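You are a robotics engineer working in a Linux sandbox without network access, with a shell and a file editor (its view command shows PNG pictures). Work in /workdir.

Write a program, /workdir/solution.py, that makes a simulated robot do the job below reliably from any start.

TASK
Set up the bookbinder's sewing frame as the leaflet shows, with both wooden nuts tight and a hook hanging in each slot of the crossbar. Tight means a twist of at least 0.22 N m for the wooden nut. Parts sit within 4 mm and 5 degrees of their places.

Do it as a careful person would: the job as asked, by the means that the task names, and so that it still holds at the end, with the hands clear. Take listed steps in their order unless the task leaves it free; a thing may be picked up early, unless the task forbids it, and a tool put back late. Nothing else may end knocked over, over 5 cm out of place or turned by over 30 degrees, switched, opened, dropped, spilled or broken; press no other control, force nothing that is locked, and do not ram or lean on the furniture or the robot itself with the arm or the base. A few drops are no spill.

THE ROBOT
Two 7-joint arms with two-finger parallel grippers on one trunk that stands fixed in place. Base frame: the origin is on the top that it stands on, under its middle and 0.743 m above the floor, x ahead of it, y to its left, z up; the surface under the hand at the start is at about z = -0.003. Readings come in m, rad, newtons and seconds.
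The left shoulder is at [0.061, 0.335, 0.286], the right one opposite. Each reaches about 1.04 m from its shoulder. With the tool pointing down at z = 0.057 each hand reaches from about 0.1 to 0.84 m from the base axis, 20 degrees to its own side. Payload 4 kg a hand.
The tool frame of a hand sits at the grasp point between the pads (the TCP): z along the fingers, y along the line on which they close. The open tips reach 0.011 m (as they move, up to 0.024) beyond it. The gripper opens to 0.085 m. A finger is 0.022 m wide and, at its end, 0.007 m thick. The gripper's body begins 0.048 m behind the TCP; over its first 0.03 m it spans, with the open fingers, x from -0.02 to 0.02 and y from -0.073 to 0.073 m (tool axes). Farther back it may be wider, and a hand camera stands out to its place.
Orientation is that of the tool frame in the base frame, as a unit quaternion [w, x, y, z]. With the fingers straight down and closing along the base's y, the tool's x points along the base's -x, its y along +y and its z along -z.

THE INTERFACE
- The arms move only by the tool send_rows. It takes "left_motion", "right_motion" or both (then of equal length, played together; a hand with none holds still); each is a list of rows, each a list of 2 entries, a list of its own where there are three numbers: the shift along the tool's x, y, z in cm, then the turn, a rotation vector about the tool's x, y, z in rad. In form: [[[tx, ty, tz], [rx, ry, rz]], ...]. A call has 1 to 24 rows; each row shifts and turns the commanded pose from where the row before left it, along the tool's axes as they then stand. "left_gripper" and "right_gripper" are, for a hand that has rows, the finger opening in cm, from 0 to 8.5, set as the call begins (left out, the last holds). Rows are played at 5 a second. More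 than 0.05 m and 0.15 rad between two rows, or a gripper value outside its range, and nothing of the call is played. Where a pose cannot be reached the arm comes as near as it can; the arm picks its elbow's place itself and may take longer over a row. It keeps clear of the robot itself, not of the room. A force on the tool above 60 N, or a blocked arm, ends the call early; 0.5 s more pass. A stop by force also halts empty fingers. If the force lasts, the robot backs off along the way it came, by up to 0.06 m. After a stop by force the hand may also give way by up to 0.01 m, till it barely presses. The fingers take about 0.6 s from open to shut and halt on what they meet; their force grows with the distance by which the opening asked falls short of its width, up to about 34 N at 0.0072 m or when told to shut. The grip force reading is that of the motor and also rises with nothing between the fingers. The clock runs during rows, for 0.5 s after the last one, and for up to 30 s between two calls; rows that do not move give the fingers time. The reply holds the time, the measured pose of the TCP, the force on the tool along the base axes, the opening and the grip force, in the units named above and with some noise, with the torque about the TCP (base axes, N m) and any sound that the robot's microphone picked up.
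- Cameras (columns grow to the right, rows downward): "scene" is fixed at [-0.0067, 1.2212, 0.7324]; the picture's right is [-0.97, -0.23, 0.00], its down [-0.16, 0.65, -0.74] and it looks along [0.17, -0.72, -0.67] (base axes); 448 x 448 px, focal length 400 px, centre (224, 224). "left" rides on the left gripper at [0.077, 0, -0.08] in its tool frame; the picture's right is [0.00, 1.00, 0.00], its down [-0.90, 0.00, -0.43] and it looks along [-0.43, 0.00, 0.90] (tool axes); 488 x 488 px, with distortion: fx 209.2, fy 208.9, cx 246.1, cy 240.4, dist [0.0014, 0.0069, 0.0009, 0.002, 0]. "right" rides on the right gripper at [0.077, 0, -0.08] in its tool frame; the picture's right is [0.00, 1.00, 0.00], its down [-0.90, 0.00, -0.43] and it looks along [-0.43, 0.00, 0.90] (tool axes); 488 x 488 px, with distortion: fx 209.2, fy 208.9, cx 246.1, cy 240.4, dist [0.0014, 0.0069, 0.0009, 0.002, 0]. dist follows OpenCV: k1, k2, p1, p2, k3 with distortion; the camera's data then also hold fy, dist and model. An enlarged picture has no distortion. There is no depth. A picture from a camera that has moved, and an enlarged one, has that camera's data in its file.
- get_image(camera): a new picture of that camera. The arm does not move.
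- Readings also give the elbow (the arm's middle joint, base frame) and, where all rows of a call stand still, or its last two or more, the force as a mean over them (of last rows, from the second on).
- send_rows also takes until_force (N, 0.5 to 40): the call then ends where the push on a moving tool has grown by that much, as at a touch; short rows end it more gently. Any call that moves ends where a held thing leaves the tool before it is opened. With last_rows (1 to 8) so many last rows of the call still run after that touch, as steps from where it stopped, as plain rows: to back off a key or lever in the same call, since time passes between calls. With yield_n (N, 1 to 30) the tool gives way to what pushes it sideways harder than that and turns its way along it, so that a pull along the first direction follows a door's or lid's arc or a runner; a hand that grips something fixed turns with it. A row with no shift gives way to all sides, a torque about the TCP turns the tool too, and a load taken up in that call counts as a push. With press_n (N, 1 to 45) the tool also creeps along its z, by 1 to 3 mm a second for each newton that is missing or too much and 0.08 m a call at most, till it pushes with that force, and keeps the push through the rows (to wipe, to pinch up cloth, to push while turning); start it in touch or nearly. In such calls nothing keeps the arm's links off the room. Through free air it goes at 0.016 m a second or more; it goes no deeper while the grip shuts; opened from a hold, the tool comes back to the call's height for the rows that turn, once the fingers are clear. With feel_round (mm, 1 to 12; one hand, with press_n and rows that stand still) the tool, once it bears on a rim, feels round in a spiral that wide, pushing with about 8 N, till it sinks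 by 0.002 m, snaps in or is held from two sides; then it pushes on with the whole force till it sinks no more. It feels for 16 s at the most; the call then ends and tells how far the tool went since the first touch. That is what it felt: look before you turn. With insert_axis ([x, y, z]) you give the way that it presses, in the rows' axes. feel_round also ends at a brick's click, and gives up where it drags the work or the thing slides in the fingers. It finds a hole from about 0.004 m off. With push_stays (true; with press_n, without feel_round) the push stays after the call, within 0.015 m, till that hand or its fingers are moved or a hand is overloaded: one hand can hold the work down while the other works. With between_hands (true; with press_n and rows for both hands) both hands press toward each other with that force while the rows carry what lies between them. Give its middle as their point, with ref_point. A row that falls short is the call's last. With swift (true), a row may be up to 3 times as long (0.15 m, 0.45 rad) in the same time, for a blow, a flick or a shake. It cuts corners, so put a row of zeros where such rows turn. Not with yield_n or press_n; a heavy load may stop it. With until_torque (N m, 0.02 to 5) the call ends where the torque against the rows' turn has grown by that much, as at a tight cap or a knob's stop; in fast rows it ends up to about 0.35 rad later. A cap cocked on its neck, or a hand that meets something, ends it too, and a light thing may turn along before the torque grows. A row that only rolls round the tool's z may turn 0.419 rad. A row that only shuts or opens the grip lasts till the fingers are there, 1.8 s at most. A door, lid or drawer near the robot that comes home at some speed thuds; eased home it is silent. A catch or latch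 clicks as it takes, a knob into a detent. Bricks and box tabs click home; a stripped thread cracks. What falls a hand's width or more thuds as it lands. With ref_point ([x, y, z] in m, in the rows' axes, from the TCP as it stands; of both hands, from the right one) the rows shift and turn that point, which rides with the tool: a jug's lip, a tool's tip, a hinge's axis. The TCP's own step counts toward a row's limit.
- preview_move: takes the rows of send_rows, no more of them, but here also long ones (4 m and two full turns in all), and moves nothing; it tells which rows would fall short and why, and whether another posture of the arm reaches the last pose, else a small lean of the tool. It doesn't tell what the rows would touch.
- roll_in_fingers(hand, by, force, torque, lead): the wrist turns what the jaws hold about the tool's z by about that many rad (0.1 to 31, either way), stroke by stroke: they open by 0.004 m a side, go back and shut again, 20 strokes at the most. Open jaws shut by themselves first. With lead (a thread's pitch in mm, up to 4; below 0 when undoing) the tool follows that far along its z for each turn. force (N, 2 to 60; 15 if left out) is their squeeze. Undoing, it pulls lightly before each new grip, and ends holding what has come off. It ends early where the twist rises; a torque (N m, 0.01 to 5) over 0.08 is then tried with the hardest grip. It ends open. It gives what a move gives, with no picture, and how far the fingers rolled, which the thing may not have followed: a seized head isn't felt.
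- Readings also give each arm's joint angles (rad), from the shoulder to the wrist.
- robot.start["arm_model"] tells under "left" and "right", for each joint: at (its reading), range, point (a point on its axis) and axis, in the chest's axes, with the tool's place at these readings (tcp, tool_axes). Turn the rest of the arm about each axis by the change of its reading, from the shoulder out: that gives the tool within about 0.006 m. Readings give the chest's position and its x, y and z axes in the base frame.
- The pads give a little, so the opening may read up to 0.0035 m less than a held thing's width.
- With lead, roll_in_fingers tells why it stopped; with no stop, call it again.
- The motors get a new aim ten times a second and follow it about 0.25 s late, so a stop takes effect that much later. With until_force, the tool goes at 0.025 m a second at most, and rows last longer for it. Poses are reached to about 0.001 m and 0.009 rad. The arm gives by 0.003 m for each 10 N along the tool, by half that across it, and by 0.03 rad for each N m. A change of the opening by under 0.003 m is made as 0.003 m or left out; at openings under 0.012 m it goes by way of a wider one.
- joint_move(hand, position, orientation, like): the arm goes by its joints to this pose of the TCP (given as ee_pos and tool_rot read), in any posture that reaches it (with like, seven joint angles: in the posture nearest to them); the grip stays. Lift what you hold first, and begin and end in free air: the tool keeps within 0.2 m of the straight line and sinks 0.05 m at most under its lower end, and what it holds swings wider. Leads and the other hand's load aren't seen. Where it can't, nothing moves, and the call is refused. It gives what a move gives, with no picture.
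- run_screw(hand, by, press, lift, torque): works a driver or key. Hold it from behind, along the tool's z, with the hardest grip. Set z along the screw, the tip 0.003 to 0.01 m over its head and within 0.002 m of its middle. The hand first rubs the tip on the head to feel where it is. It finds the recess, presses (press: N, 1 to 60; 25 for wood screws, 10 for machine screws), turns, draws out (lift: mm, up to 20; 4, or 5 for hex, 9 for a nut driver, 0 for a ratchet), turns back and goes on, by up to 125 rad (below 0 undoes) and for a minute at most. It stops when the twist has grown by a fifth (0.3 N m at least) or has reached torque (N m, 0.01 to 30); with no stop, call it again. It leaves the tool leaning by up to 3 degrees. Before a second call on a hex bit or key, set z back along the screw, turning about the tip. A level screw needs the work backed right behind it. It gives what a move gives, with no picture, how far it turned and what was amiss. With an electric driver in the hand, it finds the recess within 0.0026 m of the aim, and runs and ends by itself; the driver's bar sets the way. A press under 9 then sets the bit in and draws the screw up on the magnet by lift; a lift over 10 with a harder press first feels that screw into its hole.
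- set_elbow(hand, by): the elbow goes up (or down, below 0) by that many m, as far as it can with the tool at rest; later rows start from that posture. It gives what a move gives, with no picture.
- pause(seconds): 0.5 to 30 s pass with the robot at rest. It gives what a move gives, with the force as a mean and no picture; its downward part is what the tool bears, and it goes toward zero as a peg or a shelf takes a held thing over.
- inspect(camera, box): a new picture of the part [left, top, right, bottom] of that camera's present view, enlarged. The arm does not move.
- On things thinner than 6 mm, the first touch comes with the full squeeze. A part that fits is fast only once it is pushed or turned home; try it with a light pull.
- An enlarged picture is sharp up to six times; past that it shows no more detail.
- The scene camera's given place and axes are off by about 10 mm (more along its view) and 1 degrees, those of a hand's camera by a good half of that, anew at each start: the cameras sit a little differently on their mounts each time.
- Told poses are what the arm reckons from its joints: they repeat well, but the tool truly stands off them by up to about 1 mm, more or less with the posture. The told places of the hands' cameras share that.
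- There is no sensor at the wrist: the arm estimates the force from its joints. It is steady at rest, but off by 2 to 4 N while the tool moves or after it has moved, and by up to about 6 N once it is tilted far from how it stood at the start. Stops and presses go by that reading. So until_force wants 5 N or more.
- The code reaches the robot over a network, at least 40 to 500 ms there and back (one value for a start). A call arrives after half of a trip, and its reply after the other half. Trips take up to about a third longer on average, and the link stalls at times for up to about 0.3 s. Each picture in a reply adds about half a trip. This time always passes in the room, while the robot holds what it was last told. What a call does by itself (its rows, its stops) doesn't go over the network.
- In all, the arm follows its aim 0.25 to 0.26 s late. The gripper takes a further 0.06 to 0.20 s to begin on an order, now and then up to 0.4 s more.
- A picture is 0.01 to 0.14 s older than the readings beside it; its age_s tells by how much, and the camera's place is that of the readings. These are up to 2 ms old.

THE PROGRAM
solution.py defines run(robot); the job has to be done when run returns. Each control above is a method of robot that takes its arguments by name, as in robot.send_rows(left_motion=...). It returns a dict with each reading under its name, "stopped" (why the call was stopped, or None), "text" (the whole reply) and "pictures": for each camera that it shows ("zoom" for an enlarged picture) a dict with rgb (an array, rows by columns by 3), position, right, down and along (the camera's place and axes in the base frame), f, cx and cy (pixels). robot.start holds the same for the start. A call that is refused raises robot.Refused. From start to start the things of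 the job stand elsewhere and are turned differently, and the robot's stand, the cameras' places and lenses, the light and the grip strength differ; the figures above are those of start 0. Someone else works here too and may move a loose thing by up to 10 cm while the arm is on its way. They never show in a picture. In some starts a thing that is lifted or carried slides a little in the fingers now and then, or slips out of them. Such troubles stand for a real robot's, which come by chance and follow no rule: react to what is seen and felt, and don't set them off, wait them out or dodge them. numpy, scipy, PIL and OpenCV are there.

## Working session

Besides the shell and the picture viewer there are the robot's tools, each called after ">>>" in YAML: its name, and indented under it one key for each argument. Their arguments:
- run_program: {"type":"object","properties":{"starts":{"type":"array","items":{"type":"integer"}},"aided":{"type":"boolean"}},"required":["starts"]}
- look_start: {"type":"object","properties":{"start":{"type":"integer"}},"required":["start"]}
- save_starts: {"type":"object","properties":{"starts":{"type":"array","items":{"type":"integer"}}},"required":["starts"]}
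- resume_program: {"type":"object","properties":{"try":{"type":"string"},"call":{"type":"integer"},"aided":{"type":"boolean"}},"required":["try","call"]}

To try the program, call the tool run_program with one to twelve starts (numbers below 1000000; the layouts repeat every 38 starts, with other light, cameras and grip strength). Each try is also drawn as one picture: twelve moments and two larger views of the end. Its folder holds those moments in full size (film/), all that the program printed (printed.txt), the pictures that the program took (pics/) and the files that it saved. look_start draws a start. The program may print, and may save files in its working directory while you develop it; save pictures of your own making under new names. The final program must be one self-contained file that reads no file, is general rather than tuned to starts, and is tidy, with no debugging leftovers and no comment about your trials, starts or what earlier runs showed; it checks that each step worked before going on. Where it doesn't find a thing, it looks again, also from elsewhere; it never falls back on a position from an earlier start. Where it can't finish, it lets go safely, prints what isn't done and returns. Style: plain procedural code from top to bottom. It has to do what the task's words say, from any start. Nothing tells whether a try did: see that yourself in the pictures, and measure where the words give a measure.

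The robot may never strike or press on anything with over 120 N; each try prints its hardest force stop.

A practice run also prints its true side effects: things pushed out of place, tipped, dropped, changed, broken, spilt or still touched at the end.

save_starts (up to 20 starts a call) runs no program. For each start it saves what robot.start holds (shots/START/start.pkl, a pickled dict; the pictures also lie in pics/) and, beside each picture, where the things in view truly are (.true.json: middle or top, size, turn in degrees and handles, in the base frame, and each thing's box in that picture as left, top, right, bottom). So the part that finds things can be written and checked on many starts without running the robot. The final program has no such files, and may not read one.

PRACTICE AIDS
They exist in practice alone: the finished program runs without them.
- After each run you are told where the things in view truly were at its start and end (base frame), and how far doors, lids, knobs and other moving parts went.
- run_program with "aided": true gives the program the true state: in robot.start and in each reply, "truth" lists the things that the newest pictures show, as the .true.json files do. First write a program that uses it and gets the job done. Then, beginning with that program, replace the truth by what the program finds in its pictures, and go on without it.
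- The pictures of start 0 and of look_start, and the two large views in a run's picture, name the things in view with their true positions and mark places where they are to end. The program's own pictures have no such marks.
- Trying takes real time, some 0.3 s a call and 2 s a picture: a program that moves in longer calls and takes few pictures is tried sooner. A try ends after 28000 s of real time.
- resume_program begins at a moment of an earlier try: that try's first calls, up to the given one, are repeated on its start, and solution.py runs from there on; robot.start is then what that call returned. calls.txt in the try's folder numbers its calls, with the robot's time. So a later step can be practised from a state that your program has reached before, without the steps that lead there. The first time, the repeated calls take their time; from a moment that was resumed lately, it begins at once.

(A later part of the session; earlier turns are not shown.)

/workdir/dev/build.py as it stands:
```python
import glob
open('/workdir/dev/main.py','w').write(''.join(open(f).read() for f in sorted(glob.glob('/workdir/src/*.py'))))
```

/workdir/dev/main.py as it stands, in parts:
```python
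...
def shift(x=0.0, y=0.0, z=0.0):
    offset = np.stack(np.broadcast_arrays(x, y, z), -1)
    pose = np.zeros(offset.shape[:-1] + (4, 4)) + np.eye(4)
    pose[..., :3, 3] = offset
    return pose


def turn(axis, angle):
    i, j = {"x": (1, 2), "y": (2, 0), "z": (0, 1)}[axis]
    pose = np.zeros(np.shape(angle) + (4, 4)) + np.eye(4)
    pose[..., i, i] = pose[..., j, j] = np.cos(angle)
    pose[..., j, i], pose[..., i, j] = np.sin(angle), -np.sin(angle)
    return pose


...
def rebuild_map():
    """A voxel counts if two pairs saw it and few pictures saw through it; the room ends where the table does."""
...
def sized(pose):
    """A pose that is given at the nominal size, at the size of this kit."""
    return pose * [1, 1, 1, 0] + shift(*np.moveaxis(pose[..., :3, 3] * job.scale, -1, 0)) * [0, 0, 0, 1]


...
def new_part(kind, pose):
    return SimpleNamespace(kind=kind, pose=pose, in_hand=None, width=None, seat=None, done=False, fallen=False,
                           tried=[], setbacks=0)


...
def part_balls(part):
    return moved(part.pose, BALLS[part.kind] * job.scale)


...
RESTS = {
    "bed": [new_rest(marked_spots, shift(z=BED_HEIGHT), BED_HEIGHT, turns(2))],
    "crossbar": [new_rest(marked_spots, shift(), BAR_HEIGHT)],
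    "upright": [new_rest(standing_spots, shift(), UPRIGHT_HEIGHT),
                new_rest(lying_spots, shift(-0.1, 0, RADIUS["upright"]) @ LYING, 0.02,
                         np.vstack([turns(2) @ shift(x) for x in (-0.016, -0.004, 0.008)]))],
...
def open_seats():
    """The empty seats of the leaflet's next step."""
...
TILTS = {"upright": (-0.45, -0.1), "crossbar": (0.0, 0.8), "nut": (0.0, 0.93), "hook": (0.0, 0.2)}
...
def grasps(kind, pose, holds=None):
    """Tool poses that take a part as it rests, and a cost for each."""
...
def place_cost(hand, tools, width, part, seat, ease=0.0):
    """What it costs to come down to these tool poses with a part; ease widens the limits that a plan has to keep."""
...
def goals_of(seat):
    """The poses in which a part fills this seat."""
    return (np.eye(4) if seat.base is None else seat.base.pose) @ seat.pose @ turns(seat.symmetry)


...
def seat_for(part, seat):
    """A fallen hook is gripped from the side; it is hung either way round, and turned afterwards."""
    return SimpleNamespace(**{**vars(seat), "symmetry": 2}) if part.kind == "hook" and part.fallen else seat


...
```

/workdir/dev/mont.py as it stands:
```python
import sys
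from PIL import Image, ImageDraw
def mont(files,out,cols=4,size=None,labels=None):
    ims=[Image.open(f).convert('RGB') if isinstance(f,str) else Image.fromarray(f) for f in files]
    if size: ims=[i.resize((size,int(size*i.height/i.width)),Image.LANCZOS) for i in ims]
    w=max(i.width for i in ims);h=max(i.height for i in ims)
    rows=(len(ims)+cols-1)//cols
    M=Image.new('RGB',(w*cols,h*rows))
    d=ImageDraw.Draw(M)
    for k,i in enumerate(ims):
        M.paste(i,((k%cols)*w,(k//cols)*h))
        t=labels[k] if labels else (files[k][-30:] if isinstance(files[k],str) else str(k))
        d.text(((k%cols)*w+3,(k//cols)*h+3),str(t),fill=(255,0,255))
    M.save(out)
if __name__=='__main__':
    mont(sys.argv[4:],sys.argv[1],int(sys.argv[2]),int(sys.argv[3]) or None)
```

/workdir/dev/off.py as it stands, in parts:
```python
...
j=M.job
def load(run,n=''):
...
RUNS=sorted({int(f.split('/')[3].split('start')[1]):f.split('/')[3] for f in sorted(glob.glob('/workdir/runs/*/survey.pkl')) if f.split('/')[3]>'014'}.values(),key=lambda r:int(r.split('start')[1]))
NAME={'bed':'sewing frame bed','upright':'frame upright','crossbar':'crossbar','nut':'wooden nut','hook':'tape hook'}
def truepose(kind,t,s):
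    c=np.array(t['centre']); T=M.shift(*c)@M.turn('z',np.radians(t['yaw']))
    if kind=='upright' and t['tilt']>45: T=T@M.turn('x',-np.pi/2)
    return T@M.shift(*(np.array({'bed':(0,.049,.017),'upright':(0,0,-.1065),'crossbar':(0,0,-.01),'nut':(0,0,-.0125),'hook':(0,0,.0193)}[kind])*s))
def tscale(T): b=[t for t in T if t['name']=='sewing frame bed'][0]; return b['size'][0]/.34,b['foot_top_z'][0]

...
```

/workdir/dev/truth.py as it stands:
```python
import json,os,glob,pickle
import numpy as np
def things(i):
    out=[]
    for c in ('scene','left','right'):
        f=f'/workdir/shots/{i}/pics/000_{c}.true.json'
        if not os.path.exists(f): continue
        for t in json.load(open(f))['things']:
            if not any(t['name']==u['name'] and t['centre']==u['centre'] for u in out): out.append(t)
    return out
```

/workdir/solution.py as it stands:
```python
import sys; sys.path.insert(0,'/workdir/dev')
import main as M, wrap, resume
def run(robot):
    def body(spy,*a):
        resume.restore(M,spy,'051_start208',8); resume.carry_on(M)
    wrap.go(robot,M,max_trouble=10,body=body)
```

```bash
cd /workdir && cat src/d_find.py
```

```text
# ---------------------------------------------------------------- finding a part

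def overhead(points):
    """Log colours relative to the table at a level 2-D array of points, blended from the pictures above them."""
    ground = np.c_[job.ground.data, np.full(job.ground.n, job.table)]
    total, weights = np.zeros(points.shape), 1e-9
    for picture in job.pictures:
        pixels = project(picture, ground[norm(ground[:, :2] - picture.pose[:2, 3], axis=1) < 0.45])
        table = log_colours(picture, pixels)[sample(picture.free, pixels) > 0]
        if len(table):
            pixels = project(picture, points)
            weight = (sample(picture.free, pixels) * unit(picture.pose[:3, 3] - points)[..., 2] ** 12)[..., None]
            total, weights = total + (log_colours(picture, pixels) - np.median(table, 0)) * weight, weights + weight
    return (total / weights).astype(np.float32)


def new_chart(height):
    """The table from above: its colours at this height, how high things rise, and where it is bare."""
    corner = job.ground.mins
    points = plane(*(np.arange(low, high, CELL) for low, high in zip(corner, job.ground.maxes)), job.table + height)
    colours, relief = overhead(points), np.full(points.shape[:2], -1, np.float32)
    cells = np.clip((job.cloud[:, :2] - corner) / CELL, 0, np.array(relief.shape) - 1).astype(int)
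    np.maximum.at(relief, tuple(cells.T), job.cloud[:, 2] - job.table)
    bare = ((job.ground.query(points[..., :2], distance_upper_bound=0.012)[0] < 1)
            & (np.ptp(cv2.blur(colours, (5, 5)), axis=-1) < 0.2) & (np.abs(colours[..., 1]) < 0.5))
    return SimpleNamespace(corner=corner, colours=colours, relief=cv2.dilate(relief, np.ones((13, 13))),
                           bare=np.float32(bare))


def look_up(chart, image, spots, places):
    """What an image of the chart shows at places that are given relative to level poses."""
    points = apply(spots, np.pad(places * job.scale, ((0, 0), (0, 1))))[..., :2]
    return sample(image, np.float32((points - chart.corner) / CELL)[..., ::-1])


def circle(radius, count):
    return radius * turn("z", np.arange(count) * 2 * np.pi / count)[:, :2, 0]


# Weights of red, green and blue; places seen from above that are dark in that mix; places that are light.
MARKS = {
    "bed": ([0.4, 0.4, 0.2], grid([-0.135, -0.085, -0.04, 0, 0.04, 0.085, 0.135], [0]),
            np.vstack([grid([-0.135, -0.08, 0, 0.08, 0.135], [-0.02, 0.02]),
                       grid([-0.156, -0.115, 0.115, 0.156], [0])])),
    "crossbar": ([0.4, 0.4, 0.2], grid(POST_X + SLOT_X, [0]),
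                 np.vstack([grid(SLOT_X, [-0.01, 0.01]), grid([-0.1, -0.032, 0.032, 0.1], [0])])),
    "nut": ([-0.6, 1.4, 0], np.vstack([[0, 0], circle(0.013, 8)]), circle(0.031, 16)),
    "hook": ([-0.5, -0.5, 1], np.vstack([[0, 0], circle(0.005, 4)]), circle(0.018, 10)),
}
BESIDE = grid([-0.035, 0, 0.035], [-0.035, 0.035])


def marked_spots(chart, kind):
    """Level poses on the table, scored by how well the part's dark and light marks show there."""
    mix, dark, light = MARKS[kind]
    image = chart.colours @ np.float32(mix)
    smooth = cv2.GaussianBlur(image, (0, 0), 5 if kind == "nut" else 2.5)
    pits = np.argwhere((smooth == cv2.erode(smooth, np.ones((5, 5)))) & (smooth < cv2.blur(image, (31, 31)) - 0.06))
    seeds = shift(*(chart.corner + CELL * (pits[:, None] + grid([-1, 0, 1], [-1, 0, 1])).reshape(-1, 2)).T, job.table)
    variants = turns(1 if kind in ("nut", "hook") else 520) @ shift(-dark[0, 0] * job.scale)
    scores = [np.sort(look_up(chart, image, seeds @ variant, light), 1)[:, 1:len(light) // 2].mean(1)
              - look_up(chart, image, seeds @ variant, dark).max(1) for variant in variants]
    return seeds @ variants[np.argmax(scores, 0)], np.max(scores, 0)


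def places_as_high(chart, low, high):
    cells = 2 * np.argwhere((chart.relief[::2, ::2] > low) & (chart.relief[::2, ::2] < high))
    return shift(*(chart.corner + CELL * cells).T, job.table)


def standing_spots(chart, kind):
    """Level poses on the table, scored for a standing upright: clear edges on both flanks of a plain body."""
    spots = places_as_high(chart, 0.03, 0.4)
    edges = np.array([[0, 0, z, 0, 0, 1, 0] for z in np.linspace(0.05, 0.155, 6)])
    total, count = np.zeros(len(spots)), np.zeros(len(spots))
    for picture in job.pictures:
        seen = (sample(picture.free, project(picture, apply(spots, edges[[0, -1], :3]))) > 0).all(1)
        centres, _, across, pixel = outline(picture, spots[seen], edges)
        offsets = 0.012 * job.scale * np.array([-1, -1, -0.3, 0.3, 1, 1]) + pixel * [-1.3, 1.3, 0, 0, -1.3, 1.3]
        colours = log_colours(picture, project(picture, centres[:, :, None] + across[:, :, None] * offsets[..., None]))
        left, right = (np.sort(norm(colours[:, :, k] - colours[:, :, k + 1], axis=-1), 1)[:, 1:4].mean(1)
                       for k in (0, 4))
        mottle = norm(np.diff(colours[:, :, 2:4].mean(2), 2, axis=1), axis=-1).mean(1)
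        total[seen] += np.sqrt(np.minimum(left, 0.3) * np.minimum(right, 0.3)) - 0.5 * mottle
        count += seen
    return spots, 3 * total / (count + 2)


def lying_spots(chart, kind):
    """Level poses on the table, scored for a lying upright: one hue along its body, and others all round it."""
    spots, variants, scores = places_as_high(chart, 0.018, 0.075), turns(72), []
    hues = cv2.GaussianBlur(chart.colours - 0.85 * chart.colours.mean(-1, keepdims=True), (0, 0), 1)
    body = grid([-0.055, -0.03, 0, 0.03, 0.055, 0.092], [0])
    around = np.vstack([grid([-0.045, 0, 0.045], [-0.019, 0.019]), grid([0.1], [-0.014, 0.014]),
                        grid([-0.115, 0.128], [0])])
    for variant in variants:
        own, others = (look_up(chart, hues, spots @ variant, places) for places in (body, around))
        hue = own.mean(1, keepdims=True)
        scores.append(np.sort(norm(others - hue, axis=-1), 1)[:, :3].mean(1) - 1.5 * norm(own - hue, axis=-1).mean(1))
    return spots @ variants[np.argmax(scores, 0)], 3 * np.max(scores, 0)


def turns(count, span=2 * np.pi):
    return turn("z", np.arange(count) * span / count)


def new_rest(search, pose, top, tries=turns(1), edges=()):
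    """A way to rest: how to search, the pose over a spot, the height, what the spot leaves open, more edges."""
    return SimpleNamespace(search=search, pose=pose, top=top, tries=tries, edges=edges)


LYING = turn("y", np.pi / 2)
RESTS = {
    "bed": [new_rest(marked_spots, shift(z=BED_HEIGHT), BED_HEIGHT, turns(2))],
    "crossbar": [new_rest(marked_spots, shift(), BAR_HEIGHT)],
    "upright": [new_rest(standing_spots, shift(), UPRIGHT_HEIGHT),
                new_rest(lying_spots, shift(-0.1, 0, RADIUS["upright"]) @ LYING, 0.02,
                         np.vstack([turns(2) @ shift(x) for x in (-0.016, -0.004, 0.008)]))],
    "nut": [new_rest(marked_spots, shift(), 0.022)],
    "hook": [new_rest(marked_spots, shift(z=STAND_HEIGHT), STAND_HEIGHT + 0.013, turns(8, np.pi), ["rail"]),
             new_rest(marked_spots, shift(-MIDDLE["hook"], 0, RADIUS["hook"]) @ LYING, 0.012, turns(16), ["shank"])],
}
COUNT = {"crossbar": 1, "upright": 2, "nut": 2, "hook": 3}
SPINE = {"crossbar": grid(np.linspace(-0.145, 0.145, 15), [0], [0]),
         "upright": grid([0], [0], np.linspace(-0.09, 0.094, 10))}


def peaks(poses, scores, count):
    chosen = []
    while len(chosen) < count and scores.max(initial=0) > 0:
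        chosen.append((poses[scores.argmax()], scores.max()))
        scores = np.where(norm(poses[:, :2, 3] - chosen[-1][0][:2, 3], axis=1) < 0.025, 0, scores)
    return chosen


def best_fit(part, poses, *how):
    """Fits a part from each of these poses, keeps the best fit and returns its support."""
    results = []
    for part.pose in poses:
        results.append((fit(part, *how), part.pose))
    support, part.pose = max(results, key=lambda result: result[0])
    return support


def views_of(pose):
    """The map's nearest pictures that show this place."""
    pictures = [p for p in job.pictures if sample(p.free, project(p, pose[None, :3, 3]))[0]]
    return sorted(pictures, key=lambda picture: norm(picture.pose[:2, 3] - pose[:2, 3]))[:8]


def candidates(kind, count, rests):
    """What may be parts of this kind in the map's pictures, with a merit for each; best first."""
    found = []
    for rest in rests:
        chart = new_chart(rest.top * job.scale if rest.top < 0.1 else 0)
        spots, scores = rest.search(chart, kind)
        rise = look_up(chart, chart.relief, spots, np.zeros((1, 2)))[:, 0]
        likely = 1 + (np.abs(rise - rest.top * job.scale) < 0.025 + 0.12 * rest.top)
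        if job.bed:
            likely = likely * np.interp(norm((spots - job.bed.pose)[:, :2, 3], axis=1), [0.7, 1.1], [1, 0.2])
        if kind in ("nut", "upright"):
            likely = likely * (0.25 + 0.75 * look_up(chart, chart.bare, spots, BESIDE).mean(1))
        for spot, score in peaks(spots, scores * likely / 2, count):
            part = new_part(kind, spot @ sized(rest.pose))
            support = best_fit(part, spot @ sized(rest.tries @ rest.pose), views_of(part.pose),
                               [0.005, 0.005, 0.002, 0, 0, 0.1, 0, 0], (0.01, 0.006, 0.003), (kind, *rest.edges))
            found.append((support + min(score, 0.4), part))
    return sorted(found, key=lambda entry: -entry[0])


def apart_from(balls, others):
    return balls[cKDTree(others).query(balls)[0] > 0.006]


def change_in(picture, old):
    """How much each pixel differs from an old picture taken at the same place, from 0 to 1, and which pixels count.

    Where known parts have gone from, or have come to, doesn't count.
    """
    known = np.vstack([TRUNK_BALLS, *map(part_balls, job.parts)])
    bare = np.float32(np.dstack([clear_of(old, apart_from(job.first_places, known), 0.012)] * 3))
    around = cv2.GaussianBlur(log_colours(old) * bare, (0, 0), 8) / (cv2.GaussianBlur(bare, (0, 0), 8) + 1e-9)
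    background = np.where(bare, log_colours(old), around)
    points = apply(picture.pose, 0.5 * sight_lines(picture))
    pixels = np.float32(np.indices(picture.free.shape).T) + project(old, points) - project(picture, points)
    difference = cv2.GaussianBlur(log_colours(picture) - sample(background, pixels), (0, 0), 1)
    change = norm(difference - 0.7 * difference.mean(-1, keepdims=True) - 0.3 * np.median(difference), axis=-1)
    counts = picture.free * sample(old.free, pixels) * clear_of(picture, apart_from(known, job.first_places), 0.008)
    return (0.6 + 0.4 * bare[..., 0]) * counts * change / (change + 0.3), counts


def beyond_bed(points):
    """How far points lie outside the bed, along each of its axes."""
    return np.abs(apply(inv(job.bed.pose), points) - BED_MIDDLE * job.scale) - BED_HALF * job.scale


def floor_under(points):
    """The height of the bed or else the table under each point."""
    return np.where(beyond_bed(points)[..., :2].max(-1) < 0, job.bed.pose[2, 3], job.table)


def changed_places(kind, count):
    """The poses of a part that best account for what has changed since the first map, each with a score."""
    centres, radius = SPINE.get(kind, np.zeros((1, 3))) * job.scale, BALLS[kind][0, 3] * job.scale
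    random, changes = np.random.default_rng(0), []
    for picture in job.pictures:
        for old in job.first_pictures:
            if old is not picture and norm(old.pose - picture.pose) < 0.04:
                change, counts = change_in(picture, old)
                near, far = (cv2.GaussianBlur(change, (0, 0), gain * radius) for gain in (200, 600))
                weight = np.float32(0.4 * picture.free + 0.6 * counts)
                changes.append((picture, np.sqrt(np.maximum(near - 0.7 * far, 0)) * picture.free, weight))

    def change_at(points):
        total, weights = 0.0, 1.0
        for picture, change, weight in changes:
            pixels = project(picture, points)
            total, weights = total + sample(change, pixels), weights + sample(weight, pixels)
        return total / weights

    def poses_at(states):
        x, y, z, yaw, tilt = states.T
        poses = shift(x, y) @ turn("z", yaw) @ turn("y", tilt * (kind in SPINE))
        places = apply(poses, centres)
        return shift(z=(floor_under(places) - places[..., 2]).max(1) + 0.8 * radius + np.abs(z)) @ poses

    if len(changes) < 2:
        return []
    xs, ys = (np.arange(low, high, 0.008) for low, high in zip(job.ground.mins, job.ground.maxes))
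    seeds = grid(xs, ys, [0, 0.03, 0.06])
    scores = change_at(seeds + np.outer(floor_under(seeds) + 0.01, [0, 0, 1]))
    seeds = seeds[np.argsort(-scores)[:2000]]
    states = np.c_[seeds, random.uniform(0, 2 * np.pi, len(seeds)), random.choice([0, np.pi / 2], len(seeds))]
    scores = np.full(len(states), -1.0)
    for spread in np.geomspace(1, 0.1, 60):
        nudges = spread * random.normal(size=states.shape) * (random.random(states.shape) < 0.4)
        guesses = states + nudges * [0.02, 0.02, 0.02, 0.5, 0.2]
        merits = change_at(apply(poses_at(guesses), centres)).mean(1) - np.abs(guesses[:, 2])
        states, scores = np.where((merits > scores)[:, None], guesses, states), np.maximum(merits, scores)
    middles = peaks(poses_at(states), scores, count)
    return [(middle @ shift(z=-MIDDLE[kind] * job.scale), score) for middle, score in middles]


def relocate(base, pose):
    """Gives a part a new pose; what is built on it goes along."""
    for part in job.parts:
        if part.seat and part.seat.base is base:
            relocate(part, pose @ inv(base.pose) @ part.pose)
    base.pose = pose


def find_bed():
    """Finds the bed, and with it the size of the kit and the height of the table."""
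    found = []
    for size in (0.93, 0.975, 1.025, 1.07):
        job.scale = size
        for _, bed in candidates("bed", 2, RESTS["bed"]):
            job.scale = size
            support = fit(bed, views_of(bed.pose), [0.005, 0.005, 0.005, 0, 0, 0.03, 0, 0.03],
                          (0.008, 0.004, 0.003), ["bed"])
            found.append((support, job.scale, bed))
    support, job.scale, bed = max(found, key=lambda entry: entry[0], default=(0, 1.0, None))
    if support < 0.8:
        raise Trouble("the bed is not to be seen")
    job.bed, job.table = job.bed or bed, bed.pose[2, 3] - BED_HEIGHT * job.scale
    relocate(job.bed, bed.pose)
    rebuild_map()


def parts_of(kind):
    return [part for part in job.parts if part.kind == kind]


def open_seats():
    """The empty seats of the leaflet's next step."""
    bar = next(iter(parts_of("crossbar")), None)
    steps = [("upright", job.bed, shift(POST_X, 0, -TENON)),
             ("crossbar", job.bed, shift([0], 0, SHOULDER_HEIGHT - TENON)),
             ("nut", bar, shift(POST_X, 0, BAR_HEIGHT)),
             ("hook", bar, shift(SLOT_X, 0, BAR_HEIGHT))]
    for kind, base, poses in steps:
        taken = [part.seat.pose for part in parts_of(kind) if part.seat]
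        empty = [pose for pose in sized(poses) if all(norm(pose - other) > 0.02 for other in taken)]
        if empty:
            return [new_seat(kind, base, pose) for pose in empty]
    return []


def seat_at(part):
    """The open seat that a loose part lies in or on, if any."""
    return next((seat for seat in open_seats()
                 if seat.kind == part.kind and norm((goals_of(seat)[0] - part.pose)[:3, 3]) < 0.04), None)


def fills(part, seat):
    offset = inv(goals_of(seat)[0]) @ part.pose
    play = [0.014 if part.kind == "hook" else 0.004, 0.004, seat.proud + 0.003]
    return offset[2, 2] > 0.999 and (np.abs(offset[:3, 3]) < play).all()


def is_wanted(part):
    """Tells whether a part of this kind is missing, and this one is at an open seat or clear of all that is known."""
    known = cKDTree(np.vstack([TRUNK_BALLS, *map(part_balls, job.parts)])[:, :3])
    clear = np.quantile(known.query(part_balls(part)[:, :3])[0], 0.15) > 0.018
    return len(parts_of(part.kind)) < COUNT[part.kind] and bool(clear or seat_at(part))


def add_part(part):
    """From now on the part is an obstacle by its own shape, no longer by the map. It may have fallen into its seat."""
    part.fallen, seat = not stands(part.pose), seat_at(part)
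    if seat and fills(part, seat):
        part.seat, part.done = seat, part.kind not in FINISH
    job.parts.append(part)
    job.erased.append(part_balls(part)[:, :3])
    if job.pictures is job.first_pictures:
        job.first_places = np.vstack([job.first_places, part_balls(part)])
    rebuild_map()


def take_stock():
    """Notes the parts that plainly show in the first map."""
    for kind, count in COUNT.items():
        for merit, part in candidates(kind, count + 5, RESTS[kind][:1]):
            if merit > 0.75 and is_wanted(part):
                add_part(part)


def tumbles(kind, pose):
    """The poses in which a part may have come to rest about here."""
    middle = shift(z=MIDDLE[kind] * job.scale)
    if kind == "crossbar":
        x, y, yaw = grid(np.linspace(-0.03, 0.03, 5), [-0.012, 0, 0.012], [-0.06, 0.06]).T
        return pose @ shift(x, y) @ turn("z", yaw)
    if kind == "upright":
        ends, slides = grid([0] if stands(pose) else [0, np.pi], np.linspace(-0.024, 0.024, 5)).T
        return pose @ middle @ turn("y", ends) @ shift(z=slides) @ inv(middle)
    attitudes = [turns(count) @ turn("y", tilt) for tilt, count in ((0, 1), (0.8, 12), (1.5, 20), (2.3, 8), (np.pi, 1))]
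    return shift(*(pose @ middle)[:3, 3]) @ np.vstack(attitudes) @ inv(middle)


def landings(seat):
    """The poses in which a part may have come to rest in a seat, on it or on the crossbar beside it."""
    goal = goals_of(seat)[0]
    if seat.kind in SPINE:
        heights, tilts = grid(np.linspace(0, seat.entry, 5), np.linspace(-0.12, 0.12, 5)).T
        return goal @ shift(z=heights) @ turn("y", tilts)
    return np.vstack([tumbles(seat.kind, goal @ shift(0.015 * k, 0, seat.proud * (k == 0))) for k in range(-2, 3)])


def unlikeliness(part):
    """Counts against a suspect that its place was looked at before, or is far from where a part was lost."""
    away = 0 if job.lost_at is None else max(norm(middle_of(part)[:2] - job.lost_at) - 0.2, 0)
    return 0.5 * away + 0.3 * sum(norm(part.pose[:3, 3] - spot) < 0.02 for spot in job.doubts)


def suspects(kind):
    """What may be a missing part, each with the poses that it may have; likeliest first."""
    changes = changed_places(kind, 4)
    found = [(0.4 + 2 * score, new_part(kind, pose), tumbles(kind, pose)) for pose, score in changes]
    found += [(1.3, new_part(kind, goals_of(seat)[0]), landings(seat)) for seat in open_seats()
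              if seat.kind == kind and job.lost_at is not None and norm(goals_of(seat)[0, :2, 3] - job.lost_at) < 0.1]
    for merit, part in candidates(kind, 12, RESTS[kind]):
        merit += max([score for pose, score in changes if norm((pose - part.pose)[:3, 3]) < 0.03], default=0)
        poses = part.pose[None] if stands(part.pose) and kind != "nut" else tumbles(kind, part.pose)
        found.append((merit, part, poses))
    return [entry[1:] for entry in sorted(found, key=lambda entry: unlikeliness(entry[1]) - entry[0])]
```

```bash
cd /workdir && cat > dev/t16.py <<'EOF'
from off import *
inv=np.linalg.inv
seen={}
for r in RUNS: seen[int(r.split('start')[1])%38]=r
for lay,run in sorted(seen.items()):
    try: T=load(run)
    except Exception as e: print(run,'ERR',e); continue
    s,_=tscale(T); j.scale=s
    j.bed=M.new_part('bed',truepose('bed',[t for t in T if t['name']==NAME['bed']][0],s)); j.table=j.bed.pose[2,3]-M.BED_HEIGHT*s
    ghosts=[M.new_part(k,truepose(k,t,s)) for t in T for k in M.COUNT if t['name']==NAME[k]]
    j.erased+=[M.part_balls(p)[:,:3] for p in ghosts]; M.rebuild_map()
    while M.open_seats()[0].kind!='hook':
        seat=M.open_seats()[0]; p=M.new_part(seat.kind,M.goals_of(seat)[0]); p.seat=seat; j.parts.append(p)
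    pose=M.shift(0.5,0,j.table)@M.sized(M.RESTS['hook'][1].pose@M.turn('z',np.pi/2))
    hook=M.new_part('hook',pose); hook.fallen=True
    picks,costs=M.grasps('hook',pose); holds=inv(pose)@picks[np.isfinite(costs)]
    out=[]
    for most in (0.2,0.93):
        M.TILTS['hook']=(0,most)
        out.append([[float(M.place_cost(h,M.goals_of(M.seat_for(hook,seat))[:,None]@holds,0.02*s,hook,seat).min().round(1)) for h in M.SIDE] for seat in M.open_seats()])
    print(lay,run,out[0],'|',out[1],flush=True)
EOF
cd dev && timeout 560 python t16.py
```

```text
0 018_start0 [[4.9, 4.9], [4.9, 4.9], [4.9, 5.1]] | [[4.9, 4.9], [4.9, 4.9], [4.9, 5.0]]
2 049_start192 [[4.9, 5.0], [5.2, 4.8], [5.3, 5.0]] | [[4.9, 4.9], [5.2, 4.8], [5.3, 5.0]]
3 014_start3 [[5.0, 4.9], [5.0, 5.8], [5.0, inf]] | [[5.0, 4.9], [5.0, 5.2], [5.0, inf]]
4 018_start4 [[4.9, 4.9], [4.8, 4.8], [5.2, 4.9]] | [[4.9, 4.9], [4.8, 4.8], [5.2, 4.9]]
5 014_start5 [[5.0, inf], [4.9, inf], [4.9, inf]] | [[5.0, inf], [4.9, inf], [4.9, inf]]
6 018_start6 [[4.9, 5.4], [4.8, inf], [4.9, 5.5]] | [[4.9, 4.9], [4.8, 4.8], [4.9, 4.9]]
7 014_start7 [[4.8, 4.8], [4.8, 4.8], [4.8, 4.8]] | [[4.8, 4.8], [4.8, 4.8], [4.8, 4.8]]
8 050_start198 [[4.9, 4.9], [4.8, 4.9], [4.9, 5.8]] | [[4.9, 4.9], [4.8, 4.9], [4.9, 5.2]]
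9 050_start199 [[5.4, 5.0], [5.1, inf], [4.9, inf]] | [[5.4, 5.0], [5.1, inf], [4.9, inf]]
10 050_start200 [[4.9, 4.9], [4.9, 4.9], [4.9, 5.4]] | [[4.9, 4.9], [4.9, 4.9], [4.9, 5.4]]
11 050_start201 [[4.9, 4.9], [4.8, 4.8], [4.9, 5.4]] | [[4.9, 4.9], [4.8, 4.8], [4.9, 4.9]]
12 050_start202 [[5.2, 4.9], [4.8, 4.9], [4.9, 5.9]] | [[5.2, 4.9], [4.8, 4.8], [4.9, 4.9]]
13 050_start203 [[5.0, 5.0], [4.9, 4.9], [5.0, 5.0]] | [[5.0, 5.0], [4.9, 4.9], [5.0, 5.0]]
14 051_start204 [[4.9, inf], [4.8, inf], [4.9, inf]] | [[4.9, inf], [4.8, inf], [4.9, inf]]
15 051_start205 [[4.9, 5.5], [4.8, 4.8], [4.8, 4.8]] | [[4.9, 5.5], [4.8, 4.8], [4.8, 4.8]]
16 051_start206 [[5.0, inf], [4.9, inf], [5.0, inf]] | [[5.0, inf], [4.9, inf], [5.0, inf]]
17 055_start207 [[4.9, 5.3], [4.8, 4.8], [4.9, 4.9]] | [[4.9, 5.3], [4.8, 4.8], [4.9, 4.9]]
18 057_start208 [[inf, inf], [inf, 5.6], [inf, 5.0]] | [[inf, inf], [inf, 5.6], [inf, 5.0]]
19 051_start209 [[5.2, 9.1], [5.1, inf], [5.2, inf]] | [[5.2, 8.0], [5.1, inf], [5.2, inf]]
20 044_start172 [[5.0, 6.3], [4.9, inf], [5.0, 5.7]] | [[5.0, 6.3], [4.9, inf], [5.0, 5.7]]
21 044_start173 [[5.0, 5.5], [4.9, inf], [4.9, 6.2]] | [[5.0, 5.5], [4.9, inf], [4.9, 6.2]]
22 044_start174 [[4.9, 7.0], [4.9, inf], [4.9, 5.8]] | [[4.9, 5.4], [4.9, 5.4], [4.9, 5.4]]
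23 044_start175 [[5.5, 5.4], [5.0, 4.9], [5.0, 5.0]] | [[5.5, 5.4], [5.0, 4.9], [5.0, 5.0]]
24 044_start176 [[5.1, inf], [4.9, 5.6], [4.9, 5.0]] | [[5.1, 4.9], [4.9, 4.9], [4.9, 4.9]]
25 044_start177 [[5.0, 5.0], [5.1, 4.9], [5.2, 5.0]] | [[5.0, 5.0], [5.1, 4.9], [5.2, 5.0]]
26 044_start178 [[4.9, 4.9], [4.8, 4.8], [4.9, 4.9]] | [[4.9, 4.9], [4.8, 4.8], [4.9, 4.9]]
27 044_start179 [[inf, 5.0], [4.9, 4.9], [5.0, 5.0]] | [[inf, 5.0], [4.9, 4.9], [5.0, 5.0]]
28 045_start180 [[5.0, 5.0], [4.9, 4.9], [5.0, 5.0]] | [[5.0, 5.0], [4.9, 4.9], [5.0, 5.0]]
29 045_start181 [[5.5, inf], [5.4, inf], [5.5, 6.8]] | [[5.5, inf], [5.4, inf], [5.5, 6.7]]
30 045_start182 [[5.1, 5.0], [4.9, 4.9], [5.0, 5.0]] | [[5.1, 5.0], [4.9, 4.9], [5.0, 5.0]]
31 045_start183 [[5.0, 5.0], [4.9, 4.9], [5.0, 5.0]] | [[5.0, 5.0], [4.9, 4.9], [5.0, 5.0]]
32 045_start184 [[5.0, 5.0], [4.9, 4.9], [5.0, 5.0]] | [[5.0, 5.0], [4.9, 4.9], [5.0, 5.0]]
33 045_start185 [[5.0, 5.0], [4.9, 4.9], [5.0, 5.5]] | [[5.0, 5.0], [4.9, 4.9], [5.0, 5.5]]
36 014_start36 [[5.0, 5.7], [4.9, 5.5], [4.9, inf]] | [[5.0, 5.4], [4.9, 5.4], [4.9, inf]]
```

```bash
cd /workdir && python dev/build.py && cp dev/main.py solution.py && python -c "import ast;ast.parse(open('solution.py').read())" && (python -m pyflakes solution.py 2>&1 | head); cp -r src src_bak4
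```

```text
python3.13: No module named pyflakes
```

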